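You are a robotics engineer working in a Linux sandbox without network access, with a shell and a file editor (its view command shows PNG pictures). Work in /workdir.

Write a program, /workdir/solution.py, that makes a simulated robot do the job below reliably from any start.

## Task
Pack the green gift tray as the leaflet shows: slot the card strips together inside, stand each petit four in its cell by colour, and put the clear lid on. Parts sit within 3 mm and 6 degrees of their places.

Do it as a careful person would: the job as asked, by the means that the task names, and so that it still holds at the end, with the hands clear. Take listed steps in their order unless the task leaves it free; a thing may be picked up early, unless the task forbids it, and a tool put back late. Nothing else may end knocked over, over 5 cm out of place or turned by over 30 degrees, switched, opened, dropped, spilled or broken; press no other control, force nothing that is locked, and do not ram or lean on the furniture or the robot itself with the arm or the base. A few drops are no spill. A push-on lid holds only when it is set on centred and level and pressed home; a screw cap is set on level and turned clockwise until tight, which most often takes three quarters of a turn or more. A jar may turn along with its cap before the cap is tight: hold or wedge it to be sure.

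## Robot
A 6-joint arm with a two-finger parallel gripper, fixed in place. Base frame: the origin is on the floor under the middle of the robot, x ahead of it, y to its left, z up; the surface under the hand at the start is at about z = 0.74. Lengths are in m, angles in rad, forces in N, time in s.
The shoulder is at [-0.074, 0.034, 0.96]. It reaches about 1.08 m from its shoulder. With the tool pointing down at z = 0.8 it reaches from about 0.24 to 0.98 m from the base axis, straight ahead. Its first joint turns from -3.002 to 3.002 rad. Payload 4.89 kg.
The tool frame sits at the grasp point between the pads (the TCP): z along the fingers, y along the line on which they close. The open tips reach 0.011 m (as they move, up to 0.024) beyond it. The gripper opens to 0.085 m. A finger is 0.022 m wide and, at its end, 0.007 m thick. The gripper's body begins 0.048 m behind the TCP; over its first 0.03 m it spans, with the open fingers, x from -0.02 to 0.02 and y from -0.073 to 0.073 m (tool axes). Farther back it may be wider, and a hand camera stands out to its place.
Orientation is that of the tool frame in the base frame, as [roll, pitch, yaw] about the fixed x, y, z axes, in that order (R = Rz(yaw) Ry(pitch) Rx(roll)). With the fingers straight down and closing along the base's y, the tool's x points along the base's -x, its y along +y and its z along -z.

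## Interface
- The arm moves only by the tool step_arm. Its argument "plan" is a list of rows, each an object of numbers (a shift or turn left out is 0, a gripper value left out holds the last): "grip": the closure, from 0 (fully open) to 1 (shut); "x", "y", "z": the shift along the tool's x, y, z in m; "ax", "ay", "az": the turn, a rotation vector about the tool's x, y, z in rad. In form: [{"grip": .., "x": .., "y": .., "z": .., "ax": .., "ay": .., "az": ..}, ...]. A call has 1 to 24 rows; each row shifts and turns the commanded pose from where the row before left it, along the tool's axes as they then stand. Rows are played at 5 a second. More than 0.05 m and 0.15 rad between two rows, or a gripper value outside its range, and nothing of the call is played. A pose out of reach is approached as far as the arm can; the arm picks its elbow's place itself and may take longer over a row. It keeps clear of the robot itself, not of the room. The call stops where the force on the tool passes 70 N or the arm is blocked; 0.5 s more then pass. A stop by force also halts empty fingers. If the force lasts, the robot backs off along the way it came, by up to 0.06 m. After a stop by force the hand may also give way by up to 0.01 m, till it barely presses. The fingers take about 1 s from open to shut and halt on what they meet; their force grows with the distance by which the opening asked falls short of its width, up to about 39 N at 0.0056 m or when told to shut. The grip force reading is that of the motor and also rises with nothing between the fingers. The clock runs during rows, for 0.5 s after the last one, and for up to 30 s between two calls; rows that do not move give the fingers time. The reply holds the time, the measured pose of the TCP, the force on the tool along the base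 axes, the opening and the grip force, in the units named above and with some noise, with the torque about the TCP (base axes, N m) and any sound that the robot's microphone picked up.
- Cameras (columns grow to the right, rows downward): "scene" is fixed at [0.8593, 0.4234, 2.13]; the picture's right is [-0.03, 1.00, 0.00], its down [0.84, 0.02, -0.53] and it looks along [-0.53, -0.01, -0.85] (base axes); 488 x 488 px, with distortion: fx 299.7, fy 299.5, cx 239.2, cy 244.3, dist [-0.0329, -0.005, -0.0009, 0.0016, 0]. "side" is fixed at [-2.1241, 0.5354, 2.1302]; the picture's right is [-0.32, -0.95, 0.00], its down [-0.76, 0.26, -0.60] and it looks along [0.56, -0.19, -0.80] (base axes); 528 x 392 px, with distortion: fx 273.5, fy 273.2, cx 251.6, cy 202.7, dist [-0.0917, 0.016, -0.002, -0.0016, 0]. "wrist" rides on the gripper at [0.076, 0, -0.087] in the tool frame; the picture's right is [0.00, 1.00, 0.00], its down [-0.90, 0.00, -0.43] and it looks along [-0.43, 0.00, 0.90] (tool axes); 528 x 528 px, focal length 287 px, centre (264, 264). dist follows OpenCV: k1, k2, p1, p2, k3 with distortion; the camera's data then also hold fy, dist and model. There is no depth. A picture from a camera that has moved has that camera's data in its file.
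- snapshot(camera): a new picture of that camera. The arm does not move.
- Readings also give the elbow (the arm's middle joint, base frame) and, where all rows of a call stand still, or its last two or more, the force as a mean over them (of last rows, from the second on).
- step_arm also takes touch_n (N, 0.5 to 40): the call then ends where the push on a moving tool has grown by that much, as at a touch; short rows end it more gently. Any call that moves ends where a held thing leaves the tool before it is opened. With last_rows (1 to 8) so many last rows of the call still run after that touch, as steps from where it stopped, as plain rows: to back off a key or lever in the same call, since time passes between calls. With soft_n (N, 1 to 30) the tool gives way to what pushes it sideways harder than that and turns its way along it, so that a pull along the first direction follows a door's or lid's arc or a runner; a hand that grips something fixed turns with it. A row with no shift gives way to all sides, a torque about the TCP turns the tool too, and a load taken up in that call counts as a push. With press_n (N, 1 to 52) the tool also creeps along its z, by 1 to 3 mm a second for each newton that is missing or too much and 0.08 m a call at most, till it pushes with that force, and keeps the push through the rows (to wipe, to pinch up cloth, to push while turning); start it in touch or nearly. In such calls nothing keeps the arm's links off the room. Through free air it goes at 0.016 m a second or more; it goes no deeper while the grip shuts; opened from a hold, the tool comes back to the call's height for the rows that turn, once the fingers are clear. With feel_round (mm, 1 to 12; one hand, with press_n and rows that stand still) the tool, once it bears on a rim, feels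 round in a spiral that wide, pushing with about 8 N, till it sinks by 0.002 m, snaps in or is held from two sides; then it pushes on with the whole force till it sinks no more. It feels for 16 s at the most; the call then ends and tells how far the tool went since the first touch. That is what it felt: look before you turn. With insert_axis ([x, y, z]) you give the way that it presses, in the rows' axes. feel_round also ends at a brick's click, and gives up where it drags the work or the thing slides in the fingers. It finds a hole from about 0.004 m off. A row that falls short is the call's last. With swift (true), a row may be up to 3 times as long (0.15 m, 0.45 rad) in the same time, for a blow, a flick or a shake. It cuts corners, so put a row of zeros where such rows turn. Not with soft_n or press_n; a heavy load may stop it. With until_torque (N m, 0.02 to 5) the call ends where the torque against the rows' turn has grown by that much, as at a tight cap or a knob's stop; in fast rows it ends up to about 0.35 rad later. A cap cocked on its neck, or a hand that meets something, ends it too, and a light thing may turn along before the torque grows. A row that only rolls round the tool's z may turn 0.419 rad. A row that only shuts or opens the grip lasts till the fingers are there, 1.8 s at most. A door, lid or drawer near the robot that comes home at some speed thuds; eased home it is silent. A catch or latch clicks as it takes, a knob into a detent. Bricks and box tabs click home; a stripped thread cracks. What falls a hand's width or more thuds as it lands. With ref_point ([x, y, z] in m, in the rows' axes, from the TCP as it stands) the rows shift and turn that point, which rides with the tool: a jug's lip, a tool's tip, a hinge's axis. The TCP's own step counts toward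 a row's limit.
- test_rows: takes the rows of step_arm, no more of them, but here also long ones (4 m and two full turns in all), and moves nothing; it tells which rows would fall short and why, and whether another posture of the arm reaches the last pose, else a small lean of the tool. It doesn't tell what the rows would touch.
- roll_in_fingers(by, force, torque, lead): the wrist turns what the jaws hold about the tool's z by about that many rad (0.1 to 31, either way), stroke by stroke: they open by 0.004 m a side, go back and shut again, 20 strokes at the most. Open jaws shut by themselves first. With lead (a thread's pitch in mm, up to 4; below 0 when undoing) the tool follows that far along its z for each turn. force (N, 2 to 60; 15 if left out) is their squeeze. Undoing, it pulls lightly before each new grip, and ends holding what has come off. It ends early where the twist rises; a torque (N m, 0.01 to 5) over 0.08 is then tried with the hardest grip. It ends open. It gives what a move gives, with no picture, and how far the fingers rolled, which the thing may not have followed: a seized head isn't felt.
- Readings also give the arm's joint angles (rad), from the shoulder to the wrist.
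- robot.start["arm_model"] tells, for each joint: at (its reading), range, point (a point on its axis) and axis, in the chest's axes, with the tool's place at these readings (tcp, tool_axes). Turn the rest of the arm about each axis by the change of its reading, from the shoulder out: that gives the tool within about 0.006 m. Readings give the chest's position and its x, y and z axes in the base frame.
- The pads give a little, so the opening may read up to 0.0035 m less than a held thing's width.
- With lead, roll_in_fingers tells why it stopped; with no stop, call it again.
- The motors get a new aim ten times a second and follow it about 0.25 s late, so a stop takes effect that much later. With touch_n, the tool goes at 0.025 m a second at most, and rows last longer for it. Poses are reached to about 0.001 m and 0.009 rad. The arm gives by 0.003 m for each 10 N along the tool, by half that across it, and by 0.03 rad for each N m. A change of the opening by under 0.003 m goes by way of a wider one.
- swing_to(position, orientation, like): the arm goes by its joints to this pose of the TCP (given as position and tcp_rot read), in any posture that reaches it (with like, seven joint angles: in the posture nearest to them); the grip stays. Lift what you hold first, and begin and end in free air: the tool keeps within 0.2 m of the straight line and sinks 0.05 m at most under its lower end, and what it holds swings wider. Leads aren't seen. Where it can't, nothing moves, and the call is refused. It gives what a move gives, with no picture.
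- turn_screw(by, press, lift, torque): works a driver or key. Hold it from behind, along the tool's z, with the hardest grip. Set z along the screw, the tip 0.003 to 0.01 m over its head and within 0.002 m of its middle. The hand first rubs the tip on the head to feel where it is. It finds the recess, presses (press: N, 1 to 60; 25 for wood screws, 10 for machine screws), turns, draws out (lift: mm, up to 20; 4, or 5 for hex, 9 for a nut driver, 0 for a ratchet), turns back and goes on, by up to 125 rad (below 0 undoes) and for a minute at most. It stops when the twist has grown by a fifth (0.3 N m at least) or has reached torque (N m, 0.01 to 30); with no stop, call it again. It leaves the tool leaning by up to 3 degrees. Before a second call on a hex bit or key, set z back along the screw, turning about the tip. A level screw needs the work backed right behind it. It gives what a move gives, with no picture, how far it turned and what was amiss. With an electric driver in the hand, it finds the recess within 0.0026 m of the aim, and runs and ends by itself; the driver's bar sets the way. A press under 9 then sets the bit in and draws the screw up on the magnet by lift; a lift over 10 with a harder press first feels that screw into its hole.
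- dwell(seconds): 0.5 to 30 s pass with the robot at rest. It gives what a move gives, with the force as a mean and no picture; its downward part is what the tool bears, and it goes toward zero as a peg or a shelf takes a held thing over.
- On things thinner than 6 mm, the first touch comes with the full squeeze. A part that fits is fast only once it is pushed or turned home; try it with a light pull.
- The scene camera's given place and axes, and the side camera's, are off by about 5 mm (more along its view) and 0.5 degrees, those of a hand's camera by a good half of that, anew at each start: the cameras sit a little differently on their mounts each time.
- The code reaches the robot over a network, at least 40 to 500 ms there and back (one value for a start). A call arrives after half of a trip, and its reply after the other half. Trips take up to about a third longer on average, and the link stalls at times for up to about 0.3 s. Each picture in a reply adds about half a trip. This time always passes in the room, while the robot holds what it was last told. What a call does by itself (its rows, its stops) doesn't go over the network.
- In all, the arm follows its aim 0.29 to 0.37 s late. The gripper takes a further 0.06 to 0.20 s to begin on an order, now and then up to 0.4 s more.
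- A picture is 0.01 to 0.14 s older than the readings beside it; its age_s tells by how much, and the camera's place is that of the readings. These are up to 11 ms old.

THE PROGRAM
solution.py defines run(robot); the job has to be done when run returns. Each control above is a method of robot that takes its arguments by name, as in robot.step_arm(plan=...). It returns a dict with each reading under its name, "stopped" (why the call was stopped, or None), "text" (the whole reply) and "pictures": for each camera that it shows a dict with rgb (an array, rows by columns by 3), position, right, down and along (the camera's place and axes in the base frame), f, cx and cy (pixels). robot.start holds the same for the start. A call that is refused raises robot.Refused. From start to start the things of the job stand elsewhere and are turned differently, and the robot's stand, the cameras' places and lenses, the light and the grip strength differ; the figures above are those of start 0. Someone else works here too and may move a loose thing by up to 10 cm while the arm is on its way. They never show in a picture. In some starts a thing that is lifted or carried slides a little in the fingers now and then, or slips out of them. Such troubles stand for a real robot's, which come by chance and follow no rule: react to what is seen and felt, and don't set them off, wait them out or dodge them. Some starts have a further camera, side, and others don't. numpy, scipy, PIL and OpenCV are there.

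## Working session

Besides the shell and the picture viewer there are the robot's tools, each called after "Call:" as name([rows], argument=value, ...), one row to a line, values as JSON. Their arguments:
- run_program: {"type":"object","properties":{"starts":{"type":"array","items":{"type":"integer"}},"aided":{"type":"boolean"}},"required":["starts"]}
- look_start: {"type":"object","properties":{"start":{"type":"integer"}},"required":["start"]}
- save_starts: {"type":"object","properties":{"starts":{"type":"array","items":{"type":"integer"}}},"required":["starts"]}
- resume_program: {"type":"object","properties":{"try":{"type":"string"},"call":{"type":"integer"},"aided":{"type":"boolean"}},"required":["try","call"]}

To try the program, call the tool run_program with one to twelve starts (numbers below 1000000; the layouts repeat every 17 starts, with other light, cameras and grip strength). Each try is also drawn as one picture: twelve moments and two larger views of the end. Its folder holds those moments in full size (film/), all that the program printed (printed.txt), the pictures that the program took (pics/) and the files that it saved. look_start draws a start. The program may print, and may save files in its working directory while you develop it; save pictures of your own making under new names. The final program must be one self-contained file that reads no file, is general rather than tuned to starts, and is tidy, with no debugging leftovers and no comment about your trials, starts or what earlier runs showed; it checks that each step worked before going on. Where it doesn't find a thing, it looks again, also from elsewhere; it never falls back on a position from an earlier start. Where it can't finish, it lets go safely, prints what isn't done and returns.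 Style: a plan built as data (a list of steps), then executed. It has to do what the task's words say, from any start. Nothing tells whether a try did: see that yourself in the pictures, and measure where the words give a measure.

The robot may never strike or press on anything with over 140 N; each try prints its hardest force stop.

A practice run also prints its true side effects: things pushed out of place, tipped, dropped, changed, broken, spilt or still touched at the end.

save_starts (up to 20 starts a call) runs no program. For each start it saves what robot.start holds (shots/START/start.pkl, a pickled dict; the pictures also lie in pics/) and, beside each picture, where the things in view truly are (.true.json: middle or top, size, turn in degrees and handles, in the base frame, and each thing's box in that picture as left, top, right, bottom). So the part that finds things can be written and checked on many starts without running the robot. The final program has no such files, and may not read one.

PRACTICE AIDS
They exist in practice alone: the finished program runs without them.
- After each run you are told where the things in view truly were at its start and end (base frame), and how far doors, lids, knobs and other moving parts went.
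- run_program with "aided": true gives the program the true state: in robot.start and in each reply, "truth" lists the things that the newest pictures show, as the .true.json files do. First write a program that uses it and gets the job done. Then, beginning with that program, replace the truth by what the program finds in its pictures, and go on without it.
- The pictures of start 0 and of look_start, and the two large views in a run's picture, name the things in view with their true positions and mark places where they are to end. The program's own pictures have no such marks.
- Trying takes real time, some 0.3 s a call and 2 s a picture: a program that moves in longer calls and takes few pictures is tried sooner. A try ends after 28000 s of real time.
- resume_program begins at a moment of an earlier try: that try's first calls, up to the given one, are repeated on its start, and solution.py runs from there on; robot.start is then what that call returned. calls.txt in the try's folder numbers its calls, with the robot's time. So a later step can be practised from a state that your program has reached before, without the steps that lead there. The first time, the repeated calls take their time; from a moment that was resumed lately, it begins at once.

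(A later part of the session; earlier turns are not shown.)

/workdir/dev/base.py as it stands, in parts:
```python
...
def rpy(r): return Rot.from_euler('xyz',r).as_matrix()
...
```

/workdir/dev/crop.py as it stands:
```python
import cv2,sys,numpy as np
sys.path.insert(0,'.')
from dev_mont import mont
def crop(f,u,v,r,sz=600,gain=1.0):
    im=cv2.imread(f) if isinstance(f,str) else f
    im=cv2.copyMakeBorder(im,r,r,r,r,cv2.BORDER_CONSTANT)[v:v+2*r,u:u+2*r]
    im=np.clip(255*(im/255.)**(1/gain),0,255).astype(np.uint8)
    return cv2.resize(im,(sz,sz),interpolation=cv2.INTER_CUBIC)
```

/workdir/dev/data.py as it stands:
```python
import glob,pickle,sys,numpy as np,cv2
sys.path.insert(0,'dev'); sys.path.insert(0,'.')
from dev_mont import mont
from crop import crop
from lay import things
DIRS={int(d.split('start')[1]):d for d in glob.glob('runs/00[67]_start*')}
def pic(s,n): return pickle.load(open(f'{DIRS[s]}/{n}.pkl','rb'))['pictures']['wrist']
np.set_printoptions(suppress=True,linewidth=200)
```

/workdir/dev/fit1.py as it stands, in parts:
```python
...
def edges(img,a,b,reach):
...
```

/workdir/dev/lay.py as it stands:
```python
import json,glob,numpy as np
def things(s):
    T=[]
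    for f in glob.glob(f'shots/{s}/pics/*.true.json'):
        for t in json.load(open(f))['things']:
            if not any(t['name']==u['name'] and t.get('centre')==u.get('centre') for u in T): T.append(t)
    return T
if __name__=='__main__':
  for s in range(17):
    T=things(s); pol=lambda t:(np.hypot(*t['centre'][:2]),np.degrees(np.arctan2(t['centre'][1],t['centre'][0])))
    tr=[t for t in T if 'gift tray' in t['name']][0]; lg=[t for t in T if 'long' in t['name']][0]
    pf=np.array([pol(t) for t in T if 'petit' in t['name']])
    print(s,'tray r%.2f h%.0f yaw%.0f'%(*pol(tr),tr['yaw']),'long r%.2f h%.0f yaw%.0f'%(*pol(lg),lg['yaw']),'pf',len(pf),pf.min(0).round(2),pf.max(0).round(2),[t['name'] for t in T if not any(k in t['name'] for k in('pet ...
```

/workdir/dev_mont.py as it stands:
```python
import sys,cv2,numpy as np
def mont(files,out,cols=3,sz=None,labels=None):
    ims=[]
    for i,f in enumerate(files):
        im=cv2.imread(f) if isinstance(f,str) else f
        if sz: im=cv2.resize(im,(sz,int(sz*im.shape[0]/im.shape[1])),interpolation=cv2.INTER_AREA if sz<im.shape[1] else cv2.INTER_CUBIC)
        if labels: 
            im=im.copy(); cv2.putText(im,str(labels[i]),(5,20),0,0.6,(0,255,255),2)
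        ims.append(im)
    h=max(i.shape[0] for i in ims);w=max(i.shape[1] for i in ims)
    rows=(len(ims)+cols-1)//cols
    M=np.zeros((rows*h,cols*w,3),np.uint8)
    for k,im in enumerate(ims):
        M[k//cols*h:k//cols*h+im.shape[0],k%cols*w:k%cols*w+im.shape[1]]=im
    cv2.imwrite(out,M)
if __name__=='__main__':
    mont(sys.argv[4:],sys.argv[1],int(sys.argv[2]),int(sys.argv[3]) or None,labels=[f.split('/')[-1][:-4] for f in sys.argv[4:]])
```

View /workdir/v/a.png

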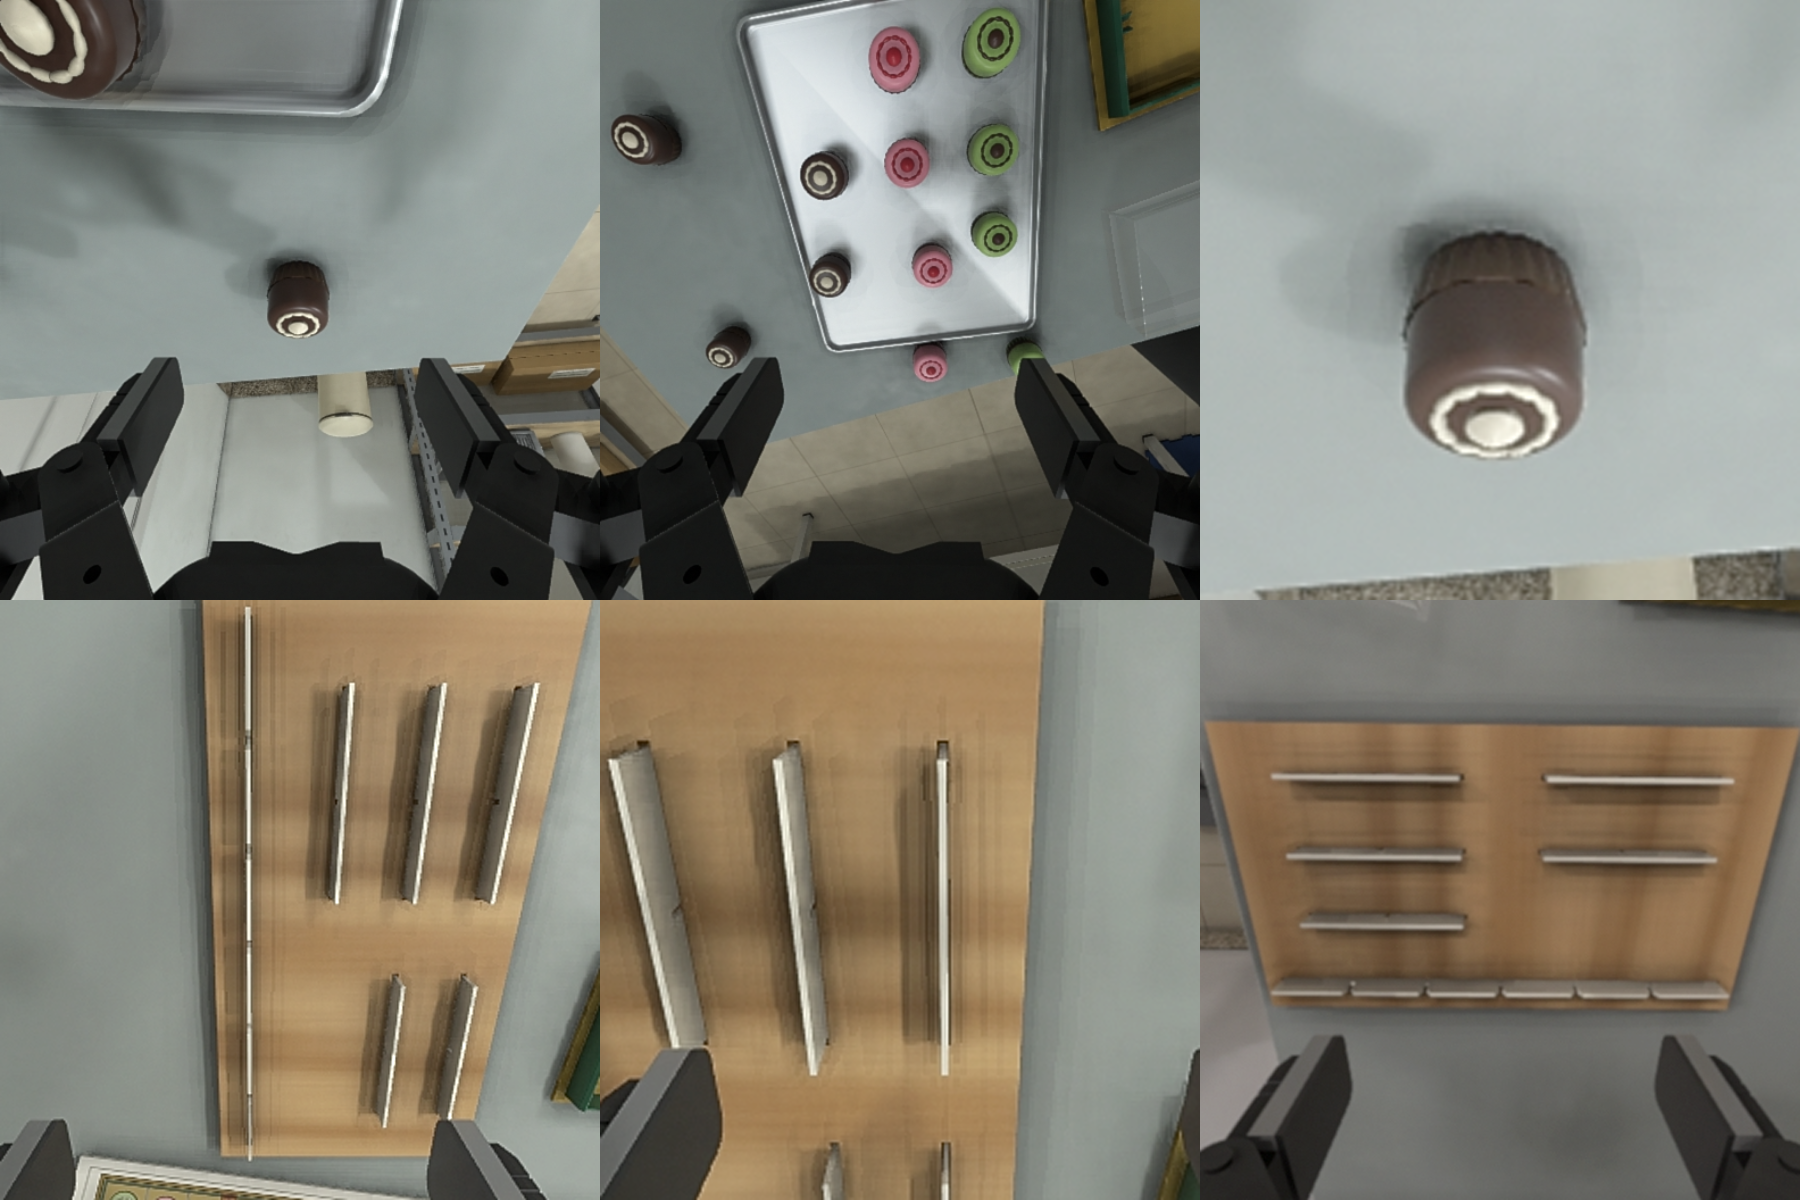

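```bash
cd /workdir; cat > dev/gm.py <<'E'
import sys;sys.path.insert(0,'dev')
from data import *
CAM=np.array([0.0763,0,-0.0866]); AX=np.array([[0,-0.9025,-0.4307],[1,0,0],[0,-0.4307,0.9025]])
def pj(P):
    q=(np.array(P)-CAM)@AX; return 263.5+286.8*q[...,:2]/q[...,2:]
def hand_mask(width):
    tip=0.024-0.013*(width/0.085)**3; h=width/2
    m=np.zeros((528,528),np.uint8); m[470:]=1
    for s in (-1,1):
        pad=[(x,s*y,z) for x in(-.012,.012) for y in (h-0.0005,h+0.0085) for z in (tip+0.001,tip-0.04)]+[(x,s*(h+0.016),tip-0.02) for x in (-.012,.012)]
        link=[(x,s*y,z) for x in(-.021,.021) for y,z in ((h+0.002,tip-0.04),(h+0.028,tip-0.032),(0.004,-0.06),(0.075,-0.06))]
        for P in (pad,link): cv2.fillConvexPoly(m,cv2.convexHull(pj(P).astype(np.int32)),1)
    return m
o=[]
for n,w in (('00',.085),('03',.059),('05',.0423),('06',.0344),('08',.0164),('10',0.0)):
    im=cv2.imread(f'runs/004_start15/grip_{n}.png'); im=(255*(im/255.)**.7).astype(np.uint8)
    c,_=cv2.findContours(hand_mask(w),cv2.RETR_LIST,cv2.CHAIN_APPROX_NONE); cv2.drawContours(im,c,-1,(0,255,255),1); o.append(im[240:])
mont(o,'v/a.png',3)
E
python3 dev/gm.py
```

```text
(no output)
```

View /workdir/v/a.png

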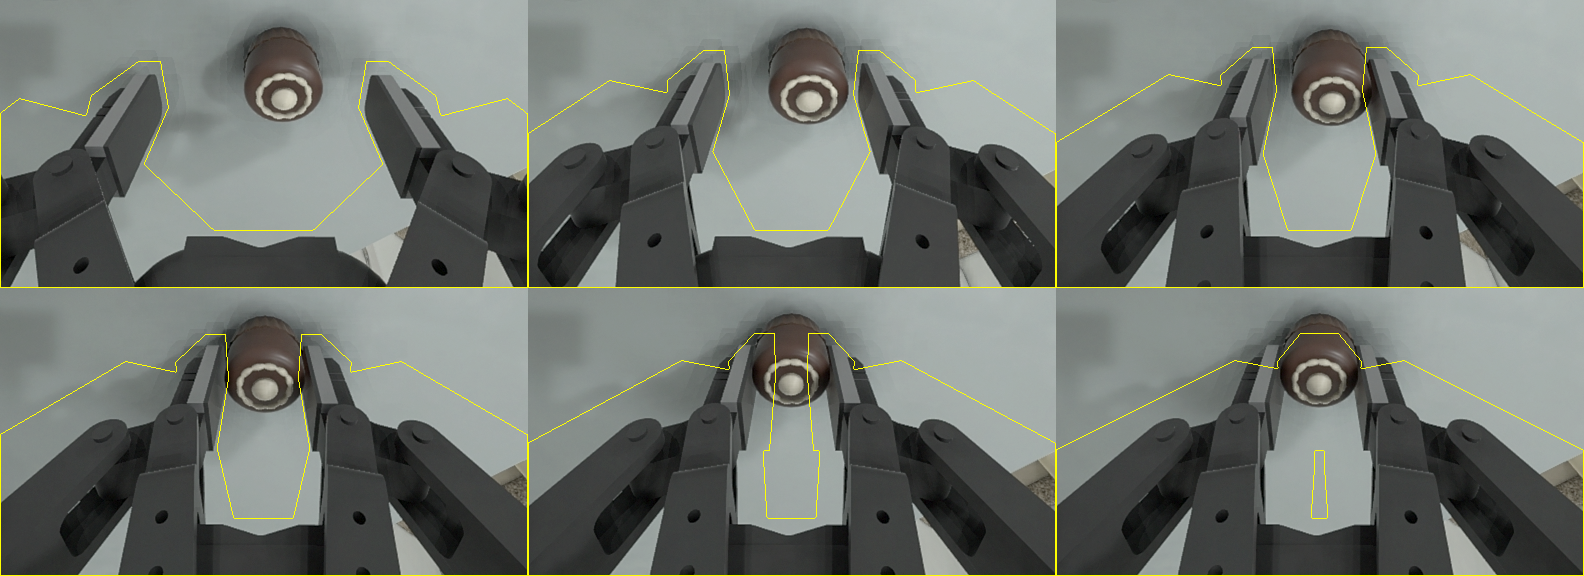

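```bash
cd /workdir; python3 - <<'E'
import sys;sys.path.insert(0,'dev')
from data import *
from base import *
for s in range(17):
    d=pickle.load(open(f'shots/{s}/start.pkl','rb')); p=d['pictures']['wrist']; R=rpy(d['tcp_rot'])
    print(s,p['rgb'].shape,{k:v for k,v in p.items() if k in('f','cx','cy','fy','dist','model')},np.round(R.T@(np.array(p['position'])-d['position']),4),np.round(R.T@p['along'],3),d['chest position'],np.round(d['tcp_rot'],2))
print(p.keys(),p['right'],p['position'])
E
```

```text
0 (528, 528, 3) {'f': 286.8, 'cx': 264.0, 'cy': 264.0} [ 0.0756 -0.0004 -0.0866] [-0.431 -0.001  0.902] [0.0, -0.0, 0.96] [3.14 0.   3.14]
1 (528, 528, 3) {'f': 286.8, 'cx': 264.0, 'cy': 264.0} [ 0.0776 -0.0004 -0.0865] [-0.43   0.001  0.903] [-0.0001, -0.0001, 0.9601] [ 3.14  0.   -3.14]
2 (528, 528, 3) {'f': 286.8, 'cx': 264.0, 'cy': 264.0} [ 0.0769  0.0007 -0.0866] [-0.431  0.     0.902] [-0.0002, 0.0002, 0.96] [-3.14  0.   -3.14]
3 (528, 528, 3) {'f': 286.8, 'cx': 264.0, 'cy': 264.0} [ 0.0755 -0.0006 -0.0863] [-0.431 -0.     0.903] [0.0001, 0.0001, 0.9601] [ 3.14  0.   -3.14]
4 (528, 528, 3) {'f': 286.8, 'cx': 264.0, 'cy': 264.0} [ 0.0763 -0.0009 -0.0866] [-0.431  0.001  0.902] [-0.0001, -0.0, 0.9599] [3.14 0.   3.14]
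5 (528, 528, 3) {'f': 286.8, 'cx': 264.0, 'cy': 264.0} [ 0.0755  0.0008 -0.0866] [-0.432 -0.     0.902] [0.0001, 0.0003, 0.96] [3.14 0.   3.14]
6 (528, 528, 3) {'f': 286.8, 'cx': 264.0, 'cy': 264.0} [ 0.0765  0.001  -0.0865] [-0.43  -0.002  0.903] [0.0, 0.0001, 0.9601] [3.14 0.   3.14]
7 (528, 528, 3) {'f': 286.8, 'cx': 264.0, 'cy': 264.0} [ 0.0751 -0.0008 -0.0868] [-0.43   0.     0.903] [0.0, -0.0, 0.9599] [ 3.14  0.   -3.14]
8 (528, 528, 3) {'f': 286.8, 'cx': 264.0, 'cy': 264.0} [ 0.0753 -0.0007 -0.0867] [-0.431 -0.001  0.903] [0.0, -0.0001, 0.96] [ 3.14  0.   -3.14]
9 (528, 528, 3) {'f': 286.8, 'cx': 264.0, 'cy': 264.0} [ 0.0756  0.0003 -0.0867] [-0.429 -0.     0.903] [0.0, -0.0, 0.96] [3.14 0.   3.14]
10 (528, 528, 3) {'f': 286.8, 'cx': 264.0, 'cy': 264.0} [ 0.076 -0.001 -0.087] [-0.431 -0.001  0.902] [0.0001, 0.0, 0.96] [3.14 0.   3.14]
11 (528, 528, 3) {'f': 286.8, 'cx': 264.0, 'cy': 264.0} [ 0.0754  0.0001 -0.0867] [-0.43  -0.001  0.903] [-0.0001, -0.0001, 0.96] [-3.14  0.    3.14]
12 (528, 528, 3) {'f': 286.8, 'cx': 264.0, 'cy': 264.0} [ 0.0772  0.0008 -0.0867] [-0.431  0.001  0.902] [-0.0, 0.0001, 0.9599] [-3.14 -0.    3.14]
13 (528, 528, 3) {'f': 286.8, 'cx': 264.0, 'cy': 264.0} [ 0.0762 -0.0008 -0.0866] [-0.428 -0.001  0.904] [-0.0, -0.0001, 0.9599] [3.14 0.   3.14]
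14 (528, 528, 3) {'f': 286.8, 'cx': 264.0, 'cy': 264.0} [ 0.0759  0.0003 -0.0865] [-0.431 -0.     0.902] [-0.0001, -0.0001, 0.9599] [-3.14  0.    3.14]
15 (528, 528, 3) {'f': 286.8, 'cx': 264.0, 'cy': 264.0} [ 0.0755 -0.0005 -0.0866] [-0.43   0.     0.903] [-0.0, 0.0001, 0.9599] [-3.14  0.    3.14]
16 (528, 528, 3) {'f': 286.8, 'cx': 264.0, 'cy': 264.0} [ 0.0771 -0.0007 -0.0865] [-0.43   0.     0.903] [-0.0001, -0.0, 0.96] [3.14 0.   3.14]
dict_keys(['position', 'right', 'down', 'along', 'f', 'cx', 'cy', 'age_s', 'rgb']) [ 0.0003  1.     -0.0004] [0.4444 0.2049 1.1349]
```

```bash
mkdir -p /workdir/src && cd /workdir && python3 -c "
import numpy as np; np.set_printoptions(suppress=True); print(np.load('dev/x15.npy')[10:]*1e3)"
cat > src/a_core.py <<'E'
"""Pack the gift tray as the leaflet shows: card strips, petits fours by colour, lid.

A "place" is an array [x, y, z, yaw] in the base frame. Lengths are in m, angles in rad.
"""
from functools import cached_property, lru_cache

import cv2
import numpy as np
from scipy.ndimage import gaussian_filter1d, map_coordinates
from scipy.optimize import least_squares
from scipy.spatial.transform import Rotation

TABLE = 0.74
QUARTER = np.pi / 2

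# The hand: the camera's place and its right, down and along axes (columns) in the tool frame.
CAMERA_AT = np.array([0.0763, 0.0, -0.0866])
CAMERA_AXES = np.array([[0.0, -0.9025, -0.4307], [1.0, 0.0, 0.0], [0.0, -0.4307, 0.9025]])
FULL_OPENING = 0.085

# The tray: half its inner length and width, and the outline of a wall's cross-section
# as (distance from the inner face, height over the table).
TRAY_HALF = np.array([0.144, 0.048])
WALL = np.array([[0.0, 0.004], [0.0, 0.023], [0.001, 0.023], [0.003, 0.017], [0.003, 0.004]])
FLOOR = 0.004
CELL = 0.048

STRIP_LENGTH = {"long": 0.287, "short": 0.095}
STRIP_HEIGHT = 0.026
RACK_TOP = 0.032                      # a racked strip's upper edge over the table


class Trouble(Exception):
    """A step did not work out."""


# ---------------------------------------------------------------- geometry

def heading(point):
    return np.arctan2(point[1], point[0])


def nearest_turn(angle, to, period=np.pi):
    """The angle that equals `angle` up to whole periods and is closest to `to`."""
    return to + (angle - to + period / 2) % period - period / 2


def to_base(place, points):
    points = np.asarray(points, float)
    return points @ Rotation.from_euler("z", place[3]).as_matrix().T + place[:3]


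def to_local(place, points):
    return (np.asarray(points, float) - place[:3]) @ Rotation.from_euler("z", place[3]).as_matrix()


def apart(a, b):
    return float(np.hypot(a[0] - b[0], a[1] - b[1]))


def tool_axes(yaw, pitch=0.0, roll=0.0):
    """Fingers down, the camera looking toward `yaw`; pitch tips the fingers that way."""
    return Rotation.from_euler("ZYX", [yaw, -pitch, roll]).as_matrix() @ np.diag([-1.0, 1.0, -1.0])


def tip_reach(opening):
    """How far the fingertips stand beyond the TCP."""
    return 0.024 - 0.013 * (opening / FULL_OPENING) ** 2.7


# ---------------------------------------------------------------- pictures

@lru_cache(maxsize=None)
def clear_of_hand(opening_mm, size, focal):
    """1 for the pixels that the gripper does not cover at this opening."""
    half, tip = opening_mm / 2000, tip_reach(opening_mm / 1000)
    pad = [(x, y, z) for x in (-0.012, 0.012) for y, z in (
        (half - 0.0005, tip + 0.001), (half + 0.0085, tip + 0.001),
        (half + 0.016, tip - 0.02), (half - 0.0005, tip - 0.04))]
    link = [(x, y, z) for x in (-0.021, 0.021) for y, z in (
        (half + 0.002, tip - 0.04), (half + 0.03, tip - 0.038),
        (half + 0.002, -0.06), (0.075, -0.06))]
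    clear = np.ones((size, size), np.uint8)
    clear[int(0.89 * size):] = 0
    for part in (pad, link):
        for side in (-1, 1):
            q = (np.array(part) * [1, side, 1] - CAMERA_AT) @ CAMERA_AXES
            outline = size / 2 + focal * q[:, :2] / q[:, 2:]
            cv2.fillConvexPoly(clear, cv2.convexHull(outline.astype(np.int32)), 0)
    clear[:3] = clear[:, :3] = clear[:, -3:] = 0
    return clear.astype(np.float32)


def sample(image, pixels):
    return map_coordinates(image, [pixels[..., 1], pixels[..., 0]], order=1, mode="nearest")


class View:
    """One picture of the wrist camera, with the camera's and the tool's pose."""

    def __init__(self, picture, opening, offset, mount):
        self.rgb = picture["rgb"].astype(np.float32)
        self.focal = picture["f"]
        self.middle = np.array([picture["cx"], picture["cy"]]) - 0.5
        self.given_axes = Rotation.from_matrix(
            np.stack([picture["right"], picture["down"], picture["along"]], 1)).as_matrix()
        self.given_at = np.array(picture["position"]) - offset
        self.tool = self.given_axes @ CAMERA_AXES.T
        self.tcp = self.given_at - self.tool @ CAMERA_AT
        self.clear = clear_of_hand(round(opening * 1000), len(self.rgb), self.focal)
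        self.set_mount(mount)

    def set_mount(self, mount):
        """Correct the camera's pose by its shift and turn on the mount."""
        self.at = self.given_at + self.given_axes @ mount[:3]
        self.axes = self.given_axes @ Rotation.from_rotvec(mount[3:]).as_matrix()

    def project(self, points):
        q = (points - self.at) @ self.axes
        return self.middle + self.focal * q[..., :2] / np.maximum(q[..., 2:], 1e-3)

    def sees(self, pixels):
        return sample(self.clear, pixels) > 0.99

    def from_above(self, image, place, half, step):
        """`image` on the level plane through `place` (columns along its x), and where it is seen."""
        x, y = (np.arange(-n, n + 1) * step for n in np.round(np.divide(half, step)).astype(int))
        grid = np.stack([*np.meshgrid(x, y), np.zeros((len(y), len(x)))], -1)
        pixels = self.project(to_base(place, grid)).astype(np.float32)
        seen = cv2.remap(self.clear, pixels, None, cv2.INTER_LINEAR) > 0.99
        return cv2.remap(image, pixels, None, cv2.INTER_LINEAR), seen

    @cached_property
    def tint(self):
        """Log ratios red/green and blue/green, and the green level."""
        r, g, b = np.moveaxis(cv2.GaussianBlur(self.rgb, (0, 0), 0.8) + 2, -1, 0)
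        return np.log(r / g), np.log(b / g), g

    def mask(self, colour):
        return COLOURS[colour](*self.tint).astype(np.float32)


COLOURS = {
    "gold": lambda r, b, g: (b < -0.55) & (r > 0.04) & (r < -0.42 * b) & (g > 35),
    "wall": lambda r, b, g: (r < -0.28) & (b < -0.2),
    "wood": lambda r, b, g: (b < -0.24) & (r > -0.43 * b) & (r < -0.95 * b) & (g > 40),
    "red": lambda r, b, g: (r > 0.75) & (b < 0.4),
    "pink": lambda r, b, g: (r > 0.22) & (b > -0.03) & (g > 30),
    "green": lambda r, b, g: (r < -0.03) & (r > -0.42) & (b < -0.3) & (b < 1.5 * r) & (g > 45),
    "brown": lambda r, b, g: (r > 0.1) & (b > -0.3) & (b < 0.03) & (g < 85),
}


def edge_search(image, pixels, normals, reach):
    """Distance along each normal to the steepest rise within `reach` pixels, and its slope."""
    along = np.arange(-reach - 2, reach + 2.01, 0.5)
    across = normals[:, ::-1] * [-1, 1]
    probe = (pixels[:, None, None] + normals[:, None, None] * along[:, None, None]
             + across[:, None, None] * np.arange(-2, 3)[:, None])
    slope = 2 * gaussian_filter1d(sample(image, probe).mean(2), 1.2, axis=1, order=1)
    rows, k = np.arange(len(pixels)), np.argmax(slope[:, 4:-4], 1) + 4
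    before, peak, after = slope[rows, k - 1], slope[rows, k], slope[rows, k + 1]
    shift = 0.5 * (before - after) / np.minimum(before - 2 * peak + after, -1e-9)
    return along[k] + 0.5 * np.clip(shift, -1, 1), peak


def match_edges(view, image, points, tangents, rising, reach, least):
    """Find model edges in a picture: which were found, at what pixels, and their normals."""
    pixels = view.project(points)
    normals = (view.project(points + 1e-3 * tangents) - pixels)[:, ::-1] * [-1, 1]
    normals /= np.linalg.norm(normals, axis=1, keepdims=True)
    normals *= np.sign(((view.project(points + 1e-3 * rising) - pixels) * normals).sum(1))[:, None]
    shift, slope = edge_search(image, pixels, normals, reach)
    found = pixels + normals * shift[:, None]
    seen = view.sees(pixels) & view.sees(found + 3 * normals) & view.sees(found - 3 * normals)
    return seen, seen & (slope > least), found, normals


def mosaic(views, layer, place, half, step):
    """The mean of layer(view) over the views, seen from above; 0 where no view shows it."""
    total = count = 0
    for view in views:
        image, seen = view.from_above(layer(view), place, half, step)
        total, count = total + image * seen, count + seen
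    return (total / np.maximum(count, 1)).astype(np.float32)


def best_match(layers, shapes, size, centre, step, yaws):
    """The place at which shapes(x, y), one weight map for each layer, score highest."""
    n = int(size / step)
    x, y = np.meshgrid(*[np.arange(-n, n + 1) * step] * 2)
    best = (-np.inf, None)
    for yaw in yaws:
        c, s = np.cos(yaw), np.sin(yaw)
        score = sum(cv2.filter2D(layer, -1, weights.astype(np.float32), borderType=cv2.BORDER_CONSTANT)
                    for layer, weights in zip(layers, shapes(c * x + s * y, c * y - s * x)))
        _, top, _, cell = cv2.minMaxLoc(score)
        if top > best[0]:
            shift = (np.array(cell) - np.array(score.shape[::-1]) // 2) * step
            best = (top, np.array([*(centre[:2] + shift), centre[2], yaw]))
    return best


def box(x, y, half_x, half_y):
    return (np.abs(x) <= half_x) & (np.abs(y) <= half_y)


def share(region):
    return region / region.sum()


# ---------------------------------------------------------------- the tray

def tray_shapes(x, y):
    inside, wall, around = (box(x, y, *TRAY_HALF + grow) for grow in (-0.002, 0.008, 0.035))
    beyond = share(around & ~box(x, y, *TRAY_HALF + 0.015))
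    return share(inside) - beyond, share(wall & ~box(x, y, *TRAY_HALF - 0.006)) - beyond


def find_tray(views, centre, half):
    """The tray's rough place from its gold floor within green walls, or None."""
    plane, step = np.array([centre[0], centre[1], TABLE + 0.01, 0.0]), 0.004
    layers = [mosaic(views, lambda v: v.mask(colour), plane, (half, half), step)
              for colour in ("gold", "wall")]
    score, place = best_match(layers, tray_shapes, 0.2, plane, step, np.radians(np.arange(0, 180, 3)))
    place[2:] = TABLE, nearest_turn(place[3], heading(place) - QUARTER)
    return place if score > 0.35 else None


def tray_edges(view, tray):
    """Points on the walls' outlines as this view sees them, their tangents and bright sides."""
    eye = to_local(tray, view.at)
    points, tangents, rising = [], [], []
    for axis, spots in ((0, np.r_[-36:-13:2, 14:37:2] / 1000), (1, np.linspace(-0.13, 0.13, 40))):
        normal, tangent = np.eye(3)[axis], np.eye(3)[1 - axis]
        for side in (-1, 1):
            bearing = (WALL[:, 0] + TRAY_HALF[axis] - side * eye[axis]) / (eye[2] - WALL[:, 1])
            for outward, corner in ((1, WALL[bearing.argmax()]), (-1, WALL[bearing.argmin()])):
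                start = normal * side * (TRAY_HALF[axis] + corner[0]) + [0, 0, corner[1]]
                points += [start + spot * tangent for spot in spots]
                tangents += [tangent] * len(spots)
                rising += [normal * side * outward] * len(spots)
    return np.array(points), np.array(tangents), np.array(rising)


def match_tray(view, tray, reach):
    points, tangents, rising = tray_edges(view, tray)
    turn = np.array([0, 0, 0, tray[3]])
    seen, good, found, normals = match_edges(
        view, view.rgb[..., 0] - 0.55 * view.rgb[..., 1], to_base(tray, points),
        to_base(turn, tangents), to_base(turn, rising), reach, 3.0)
    return points[good], found[good], normals[good], points[seen]


def misfit(view, place, points, found, normals):
    return ((view.project(to_base(place, points)) - found) * normals).sum(1)


def fit_tray(view, tray):
    """The tray's exact place from one view and a rough place, or None."""
    tray = tray.copy()
    for reach in (10, 5, 3, 2):
        *edges, seen = match_tray(view, tray, reach)
        if len(edges[0]) < 40:
            return None
        fit = least_squares(lambda q: np.r_[misfit(view, tray + [q[0], q[1], 0, q[2]], *edges), 30 * q],
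                            np.zeros(3), loss="cauchy", f_scale=reach / 6, x_scale=1e-3)
        tray += [fit.x[0], fit.x[1], 0, fit.x[2]]
    close = edges[0][np.abs(fit.fun[:-3]) < 1.2]
    at_ends = np.abs(close[:, 0]) > 0.14
    return tray if len(close) > 0.45 * len(seen) and min(at_ends.sum(), (~at_ends).sum()) >= 14 else None


def fit_mount(views, tray):
    """The camera's error on its mount and the tray's place from views all round, and the worst misfit."""
    state = np.r_[np.zeros(6), tray, 0.0]
    expected = np.r_[np.zeros(6), TABLE]
    spread = np.r_[[0.003] * 3, [0.006] * 3, 0.002]

    def errors(q):
        for view in views:
            view.set_mount(q[:6])
        return [misfit(view, q[6:10], *edges[:3]) + q[10] for view, edges in zip(views, matches)]

    for reach in (9, 5, 3, 2):
        for view in views:
            view.set_mount(state[:6])
        matches = [match_tray(view, state[6:10], reach) for view in views]
        state = least_squares(
            lambda q: np.concatenate(errors(q) + [(q[[0, 1, 2, 3, 4, 5, 8]] - expected) / spread]),
            state, loss="soft_l1", f_scale=0.3, x_scale="jac").x
    worst = max(np.percentile(np.abs(e), 70) if len(e) > 40 else np.inf for e in errors(state))
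    return state[:6], state[6:10], worst
E
cat > dev/t_tray.py <<'E'
import sys,time;sys.path.insert(0,'dev')
from data import *
exec(open('src/a_core.py').read())
def off(s):
    d=pickle.load(open(f'shots/{s}/start.pkl','rb')); p=d['pictures']['wrist']
    return np.array(p['position'])-Rotation.from_euler('xyz',d['tcp_rot']).as_matrix()@CAMERA_AT-d['position']
def view(s,n,m=np.zeros(6)): return View(pic(s,n),0.085,off(s),m)
if __name__=='__main__':
  M={}
  for s in sorted(DIRS):
    t0=time.time()
    tr=[t for t in things(s) if 'gift' in t['name']][0]
    if s==12: tr=dict(centre=[0.395,0.559],yaw=-44)
    S=[view(s,f'survey_{k}') for k in range(3)]
    t=find_tray(S if s!=12 else [view(s,'tray_2')],np.array([0.35,0.35]),0.7); t1=time.time()
    V=[view(s,f'tray_{k}') for k in range(8) if (s,k)!=(12,0)]
    t2=fit_tray(V[2],t)
    m,t3,w=fit_mount(V,t2); M[s]=(m,t3)
    print(s,'coarse',np.round((t[:2]-tr['centre'][:2])*1e3),'fine',np.round((t3[:3]-[*tr['centre'][:2],.74])*1e3,1),np.round(np.degrees(nearest_turn(t3[3]-np.radians(tr['yaw']),0)),1),'off',np.round(off(s)*1e3,1),'m',np.round(m*1e3,1),'w %.2f'%w,'%.1f %.1f'%(t1-t0,time.time()-t1),end=' | ')
    for sub in ([0,4,6],[0,2,3,6],[0,1,2,6,7]):
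        if s==12: break
        mm,tt,w=fit_mount([V[k] for k in sub],t2); v=V[4]; v.set_mount(mm); 
        P=v.tcp+v.tool@[0,0,0.03]; a=v.project(P); v.set_mount(m); print(np.round((a-v.project(P))/286.8*140,1),'%.1f'%((tt[2]-t3[2])*1e3),end=' ')
    print()
  pickle.dump(M,open('dev/mounts.pkl','wb'))
E
python3 dev/t_tray.py
```

```text
[143.7649173   48.02909564   2.88551215  24.           5.22632024
   1.49429271  21.88803254 -68.91770964   0.00173005]
0 coarse [2. 0.] fine [0.9 0.1 0.9] -0.3 off [ 0.7 -0.4  0. ] m [ 0.6  1.2  2.6 -0.9 -1.3  1.1] w 1.35 0.7 0.2 | [0.1 0.1] -0.7 [0.  0.6] -0.9 [0.1 0.3] -0.7 
1 coarse [ 3. -4.] fine [-0.   0.7  0.6] 0.2 off [-1.3 -0.4 -0.1] m [-0.1  2.8 -5.5  1.8  7.9  4.6] w 0.89 0.6 0.3 | [-0.1  1.1] -2.0 [ 0.  -0.8] 0.7 [-0.7 -3. ] -0.9 
2 coarse [-2.  2.] fine [-0.4  0.3  0.7] -0.3 off [-0.6  0.7  0. ] m [-0.1  3.8 -3.4  4.2  0.5  2.4] w 0.84 0.9 0.4 | [-0.   1.7] -1.7 [-0.1 -1.3] 1.0 [-0.1  1.1] -2.5 
3 coarse [5. 0.] fine [ 0.4 -0.3  1. ] 0.3 off [ 0.8 -0.6 -0.3] m [ 0.3  0.4  1.9  2.5  1.  -5.4] w 1.41 0.6 0.2 | [-0.4  0.6] -0.4 [-0.2 -0. ] -0.1 [0.4 0.2] -0.8 
4 coarse [5. 1.] fine [0.  0.6 0.6] -0.0 off [ 0.  -0.9  0. ] m [ 0.3 -0.8  1.   1.3  1.1  1. ] w 0.91 0.7 0.2 | [0.6 0.2] -0.1 [0.2 0.3] -0.3 [0.6 0.3] -0.3 
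5 coarse [-0.  1.] fine [0.7 0.1 0.7] -0.3 off [0.8 0.8 0. ] m [-1.8  2.1 -3.8  0.2  2.9  2.7] w 0.98 0.7 0.2 | [0.4 1.4] -3.2 [ 0.2 -2.4] 2.5 [0.4 0.8] -1.8 
6 coarse [8. 0.] fine [-0.2 -0.9  0.4] 0.2 off [-0.2  1.  -0.1] m [-1.1 -1.3  6.2  0.3  1.7 -1.4] w 1.13 0.6 0.3 | [-0.8 -0.5] -0.0 [-0.1  1.2] -1.1 [ 0.5 -1. ] 1.6 
7 coarse [-0.  1.] fine [0.3 0.4 0.5] 0.3 off [ 1.2 -0.8  0.2] m [-1.1  1.2  3.   1.3 -2.7 -0.8] w 0.98 0.6 0.2 | [0.4 0.4] -0.2 [0.1 0.5] -0.4 [ 0.3 -0.6] 0.1 
8 coarse [2. 1.] fine [ 0.3 -0.1  0.2] -0.1 off [ 1.  -0.7  0.1] m [ 0.8 -0.8 -1.5 -0.  -3.5  3.1] w 0.89 0.6 0.2 | [0.7 0.6] -0.3 [ 0.5 -1.3] 1.2 [ 0.5 -0.1] -0.2 
9 coarse [-2. -1.] fine [-0.2  0.   0.4] 0.1 off [0.7 0.3 0.1] m [-1.2  1.7 -4.  -2.   1.5 -2.5] w 0.92 0.6 0.2 | [-0.  -0.1] -1.3 [ 0.2 -0.1] -0.3 [0.5 0.8] -1.3 
10 coarse [3. 2.] fine [0.4 0.3 0.4] 0.1 off [ 0.3 -1.   0.4] m [-0.7 -1.3  2.1  0.9  3.3 -1.1] w 0.94 0.6 0.2 | [-0.2 -0.7] 1.7 [ 0.  -1.2] 0.9 [-0.1 -1.1] 1.9 
11 coarse [ 3. -1.] fine [ 0.5 -0.   0.3] 0.1 off [0.9 0.1 0.1] m [ 0.7 -0.4 -1.2 -4.   3.1 -2.3] w 1.33 0.6 0.2 | [0.5 0.4] -0.5 [ 0.4 -1. ] 1.0 [0.5 0.1] -0.3 Traceback (most recent call last):
  File "/workdir/dev/t_tray.py", line 18, in <module>
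    m,t3,w=fit_mount(V,t2); M[s]=(m,t3)
           ~~~~~~~~~^^^^^^
  File "<string>", line 288, in fit_mount
  File "<string>", line 247, in match_tray
  File "<string>", line 232, in tray_edges
  File "<string>", line 54, in to_local
ValueError: operands could not be broadcast together with shapes (3,) (2,) 
```

```bash
cd /workdir && cat > dev/t_geo.py <<'E'
import sys;sys.path.insert(0,'dev')
import t_tray as T
from t_tray import *
def setg(g):
    T.TRAY_HALF[:]=g[:2]; T.WALL[:]=[[0,g[2]],[0,g[3]],[g[4],g[3]],[g[5],g[6]],[g[5],g[7]]]
g0=np.array([.144,.048,.004,.024,.0015,.003,.021,.004])
G=[]
for s in (0,1,2,3,4,5,7,8,11,13):
    setg(g0)
    tr=[t for t in things(s) if 'gift' in t['name']][0]
    V=[view(s,f'tray_{k}') for k in range(8)]
    t=fit_tray(V[2],np.r_[tr['centre'][:2],.74,np.radians(tr['yaw'])])
    m,t,w=fit_mount(V,t); x=np.r_[m,t,0,g0]
    for it in range(3):
        setg(x[11:]); obs=[]
        for v in V:
            v.set_mount(x[:6]); P,tan,ris=tray_edges(v,x[6:10]); turn=np.r_[0,0,0,x[9]]
            seen,good,found,n=match_edges(v,v.rgb[...,0]-0.55*v.rgb[...,1],to_base(x[6:10],P),to_base(turn,tan),to_base(turn,ris),3,3.)
            obs.append((good,found,n))
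        def res(x,split=False):
            setg(x[11:]); r=[]
            for v,(good,found,n) in zip(V,obs):
                v.set_mount(x[:6]); P=tray_edges(v,x[6:10])[0]
                e=misfit(v,x[6:10],P,found,n)+x[10]; r.append(np.where(good,e,np.nan) if split else e[good])
            return r if split else np.r_[np.concatenate(r),(x[8]-.74)*1e4,(x[11:]-g0)*300]
        f=least_squares(res,x,loss='soft_l1',f_scale=.3,x_scale='jac',max_nfev=8); x=f.x
    print(s,'w0 %.2f'%w,np.round(x[:6]*1e3,1),np.round(x[10],2),np.round(x[11:]*1e3,2),np.percentile(np.abs(f.fun),70).round(2)); G.append(x[11:])
    if s in (0,4):
        idx=np.cumsum([0,24,24,24,24,40,40,40,40])
        for r in res(x,True): print(np.round([np.nanmedian(r[a:b]) if np.isfinite(r[a:b]).any() else 0 for a,b in zip(idx,idx[1:])],2))
print(np.median(G,0)*1e3)
E
python3 dev/t_geo.py
```

```text
0 w0 0.48 [ 0.7  1.   2.3 -1.9 -1.9  1.5] -0.11 [143.73  47.82   5.24  23.59   1.55   3.25  20.62   4.84] 0.22
[ 0.   -3.53  0.08  0.14 -0.1  -3.57 -0.01  0.08]
[ 0.    0.   -0.11  0.06 -0.52  0.   -0.02  0.18]
[ 0.   -2.34  0.1  -0.05 -0.02 -1.72  0.11 -0.09]
[-0.16  0.09  0.09 -0.09 -0.01  0.04  0.03 -0.05]
[-0.03  0.02  0.06  0.08  0.24  0.69  0.25  0.18]
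[ 0.17 -0.15  0.12 -0.02  0.01  1.02 -0.14  0.06]
[-0.04  0.21  0.    0.19 -0.05 -3.59 -0.05  0.1 ]
[-0.33  0.03  0.    0.    0.04 -3.58  0.13 -0.1 ]
1 w0 0.49 [-0.   2.6 -5.8  1.7  7.6  5.2] 0.09 [143.97  47.99   4.55  23.51   0.97   2.84  20.69   4.65] 0.25
2 w0 0.77 [-0.   3.6 -4.2  3.8  0.3  2.8] 0.04 [144.43  48.39   4.19  24.36   0.12   2.51  21.26   4.48] 0.32
3 w0 0.43 [ 0.1  0.4  0.9  2.3  1.8 -4.5] 0.14 [144.24  48.28   5.09  24.24   0.47   2.43  22.29   4.67] 0.23
4 w0 0.49 [ 0.2 -1.   0.7  0.6  1.5  1.6] 0.03 [143.76  47.99   4.76  23.75   1.21   2.79  21.48   4.39] 0.22
[ 0.    0.    0.37 -0.11  0.11 -0.38 -0.13  0.23]
[ 0.    0.    0.08  0.13 -0.38  0.04  0.25 -0.06]
[-0.21 -2.27 -3.25 -0.09  0.09  0.1  -0.14  0.02]
[-0.5   0.54  0.12 -0.08  0.01 -0.01  0.03  0.  ]
[-0.06  0.06 -0.1   0.17 -0.09  0.    0.71  0.1 ]
[-0.02 -0.17 -0.03  0.08  0.07  0.07  0.06  0.21]
[ 0.05 -0.04  1.05 -0.04  0.06 -0.19 -0.14  0.12]
[-0.04 -0.31  0.    0.   -0.25  0.02  0.65 -0.09]
5 w0 0.58 [-1.8  1.6 -2.8 -0.3  2.9  2.5] -0.09 [143.28  47.46   4.54  22.87   1.54   3.53  19.24   4.75] 0.36
7 w0 0.35 [-1.2  1.2  3.6  1.8 -2.4 -0.4] 0.03 [143.71  47.96   3.94  23.54   0.76   2.83  20.46   4.28] 0.2
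8 w0 0.43 [ 0.6 -0.8 -1.7  0.3 -3.3  4.9] -0.0 [143.96  48.03   3.93  23.4    0.74   2.78  20.65   4.1 ] 0.25
11 w0 0.49 [ 0.8 -0.5 -1.4 -4.1  2.9 -2.3] -0.08 [143.99  48.03   4.    23.41   0.83   2.94  20.26   4.14] 0.27
13 w0 0.49 [ 0.7 -1.8 -3.6 -1.6  4.6 -1.7] -0.12 [143.96  48.07   4.88  24.04   1.22   2.96  21.31   4.94] 0.25
[143.96014091  48.00905315   4.54786616  23.56658214   0.90085136   2.83415612  20.67165637   4.56310445]
```

```bash
cd /workdir && python3 - <<'E'
s=open('src/a_core.py').read()
s=s.replace("WALL = np.array([[0.0, 0.004], [0.0, 0.023], [0.001, 0.023], [0.003, 0.017], [0.003, 0.004]])","WALL = np.array([[0.0, 4.3], [0.0, 23.8], [1.0, 23.8], [2.9, 21.0], [2.9, 4.3]]) / 1000")
s=s.replace("""    return along[k] + 0.5 * np.clip(shift, -1, 1), peak
""","""    return along[k] + 0.5 * np.clip(shift, -1, 1), peak * (peak >= np.maximum(before, after))
""")
s=s.replace('state, loss="soft_l1", f_scale=0.3, x_scale="jac").x','state, loss="cauchy", f_scale=reach / 5, x_scale="jac").x')
open('src/a_core.py','w').write(s)
s=open('dev/t_tray.py').read()
s=s.replace("t2=fit_tray(V[2],t)","t2=fit_tray(V[2 if s!=12 else 1],t)\n    if t2 is None: print(s,'none',t); continue")
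open('dev/t_tray.py','w').write(s)
E
python3 dev/t_tray.py
```

```text
0 coarse [2. 0.] fine [ 0.8 -0.   0.3] -0.3 off [ 0.7 -0.4  0. ] m [ 0.7  0.9  2.4 -2.1 -1.8  1.2] w 0.30 0.7 0.2 | [ 0.1 -0. ] -0.2 [0.1 0.3] -0.4 [-0.   0.2] -0.2 
1 coarse [ 3. -4.] fine [-0.1  0.5  0.1] 0.3 off [-1.3 -0.4 -0.1] m [ 0.3  2.6 -6.1  1.3  6.6  3.6] w 0.34 0.7 0.3 | [0.1 0.3] -0.5 [-0.   0.3] -0.1 [-0.1  0.2] -0.3 
2 coarse [-2.  2.] fine [-0.6  0.2  0. ] -0.3 off [-0.6  0.7  0. ] m [ 0.1  3.4 -3.7  3.3 -0.1  2.5] w 0.49 0.7 0.3 | [-0.1  2.4] -4.2 [-0.2 -1.4] 1.2 [-0.1  2.5] -4.7 
3 coarse [5. 0.] fine [ 0.4 -0.4  0.3] 0.3 off [ 0.8 -0.6 -0.3] m [ 0.4  0.3  1.6  2.4  0.9 -6.3] w 0.26 0.7 0.2 | [-0.4  0.1] -0.1 [-0.2 -0.3] 0.2 [-0.1  0.1] -0.2 
4 coarse [5. 1.] fine [-0.   0.5  0.1] 0.0 off [ 0.  -0.9  0. ] m [ 0.4 -1.   0.7  0.7  0.8  0.1] w 0.41 0.7 0.3 | [ 0.5 -0.2] 0.2 [ 0.2 -0.1] 0.0 [0.1 0. ] 0.1 
5 coarse [-0.  1.] fine [ 0.5 -0.1  0.4] -0.2 off [0.8 0.8 0. ] m [-1.5  1.7 -4.4 -1.1  2.2  0.5] w 0.32 0.8 0.4 | [0.3 0.5] -0.9 [-0.  -0.3] 0.5 [-0.   2.5] -4.8 
6 coarse [8. 0.] fine [-0.2 -0.9 -0.2] 0.3 off [-0.2  1.  -0.1] m [-0.9 -1.3  6.   0.   0.9 -3.1] w 0.37 0.7 0.2 | [-0.3 -0.4] 0.4 [-0.1  0.4] -0.3 [ 0.1 -0. ] 0.4 
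7 coarse [-0.  1.] fine [ 0.2  0.4 -0.1] 0.3 off [ 1.2 -0.8  0.2] m [-1.1  1.1  2.8  1.1 -2.7 -1.1] w 0.30 0.7 0.4 | [ 0.3 -0.1] 0.2 [0.1 0. ] 0.2 [ 0.1 -0.3] 0.1 
8 coarse [2. 1.] fine [ 0.3 -0.3 -0.4] -0.1 off [ 1.  -0.7  0.1] m [ 0.9 -0.9 -1.9 -0.1 -4.1  3.7] w 0.35 0.7 0.3 | [ 0.5 -0.1] 0.3 [ 0.3 -0.6] 0.7 [ 0.2 -0.3] 0.4 
9 coarse [-2. -1.] fine [-0.4 -0.1 -0.1] 0.2 off [0.7 0.3 0.1] m [-1.   1.4 -4.3 -2.9  1.2 -3.6] w 0.35 0.7 0.2 | [ 0.1 -0.4] -0.1 [0.1 1. ] -1.2 [0.2 0.3] -0.1 
10 coarse [3. 2.] fine [ 0.3  0.1 -0.2] 0.1 off [ 0.3 -1.   0.4] m [-0.7 -1.6  1.7  0.1  3.4 -2.3] w 0.56 0.7 0.3 | [-0.3 -0.3] 0.7 [-0.2 -0.5] 0.5 [-0.2 -0.9] 1.7 
11 coarse [ 3. -1.] fine [ 0.4 -0.1 -0.3] 0.1 off [0.9 0.1 0.1] m [ 1.  -0.5 -1.5 -4.3  2.3 -3.2] w 0.48 0.7 0.2 | [ 0.2 -0.1] 0.0 [ 0.2 -0.6] 0.7 [ 0.2 -0.1] 0.1 
12 coarse [3. 7.] fine [-0.   0.3 -0.2] 0.3 off [-0.9  0.8  0.1] m [-1.3 -1.7 -4.9  5.  -5.   2.6] w 0.27 0.6 0.2 | 
13 coarse [2. 0.] fine [-0.6 -0.1  0.4] -0.4 off [ 0.1 -0.8  0. ] m [ 0.9 -1.7 -3.5 -1.   4.3 -3.3] w 0.42 0.7 0.3 | [-0.1 -0.1] -0.4 [0.  0.6] -0.7 [-0.   0.5] -0.5 
14 coarse [ 5. -6.] fine [ 0.6 -0.4 -0.5] 0.0 off [ 0.4  0.3 -0.1] m [ 2.7  0.2  0.2 -1.8  4.4  1.6] w 0.41 0.7 0.3 | [ 0.1 -0.1] 0.4 [ 0.1 -1.3] 0.9 [ 0.1 -0.2] 0.4 
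16 coarse [ 3. -2.] fine [ 0.1  0.1 -0.1] 0.0 off [-0.8 -0.7 -0.1] m [-1.7  1.6  2.5 -2.   6.1 -2.2] w 0.45 0.8 0.3 | [-0.1  0. ] 0.3 [ 0.1 -1.1] 1.2 [ 0.1 -0.2] 0.2 
```

```bash
cd /workdir && cat > dev/t_mask.py <<'E'
import sys;sys.path.insert(0,'dev')
from t_tray import *
M=pickle.load(open('dev/mounts.pkl','rb'))
o=[]
for s,n in ((0,'survey_0'),(9,'survey_0'),(13,'survey_0'),(11,'survey_1'),(5,'survey_1'),(4,'pf_0')):
    v=view(s,n,M[s][0]); im=v.rgb.astype(np.uint8)[:,:,::-1]; m=np.zeros_like(im)
    for c,col in dict(gold=(0,200,255),wall=(0,90,0),wood=(0,100,180),pink=(200,150,255),red=(0,0,255),green=(0,255,0),brown=(255,120,0)).items(): m[v.mask(c)*v.clear>0]=col
    o+=[im[:400],m[:400]]
mont(o,'v/a.png',4)
E
python3 dev/t_mask.py
```

```text
(no output)
```

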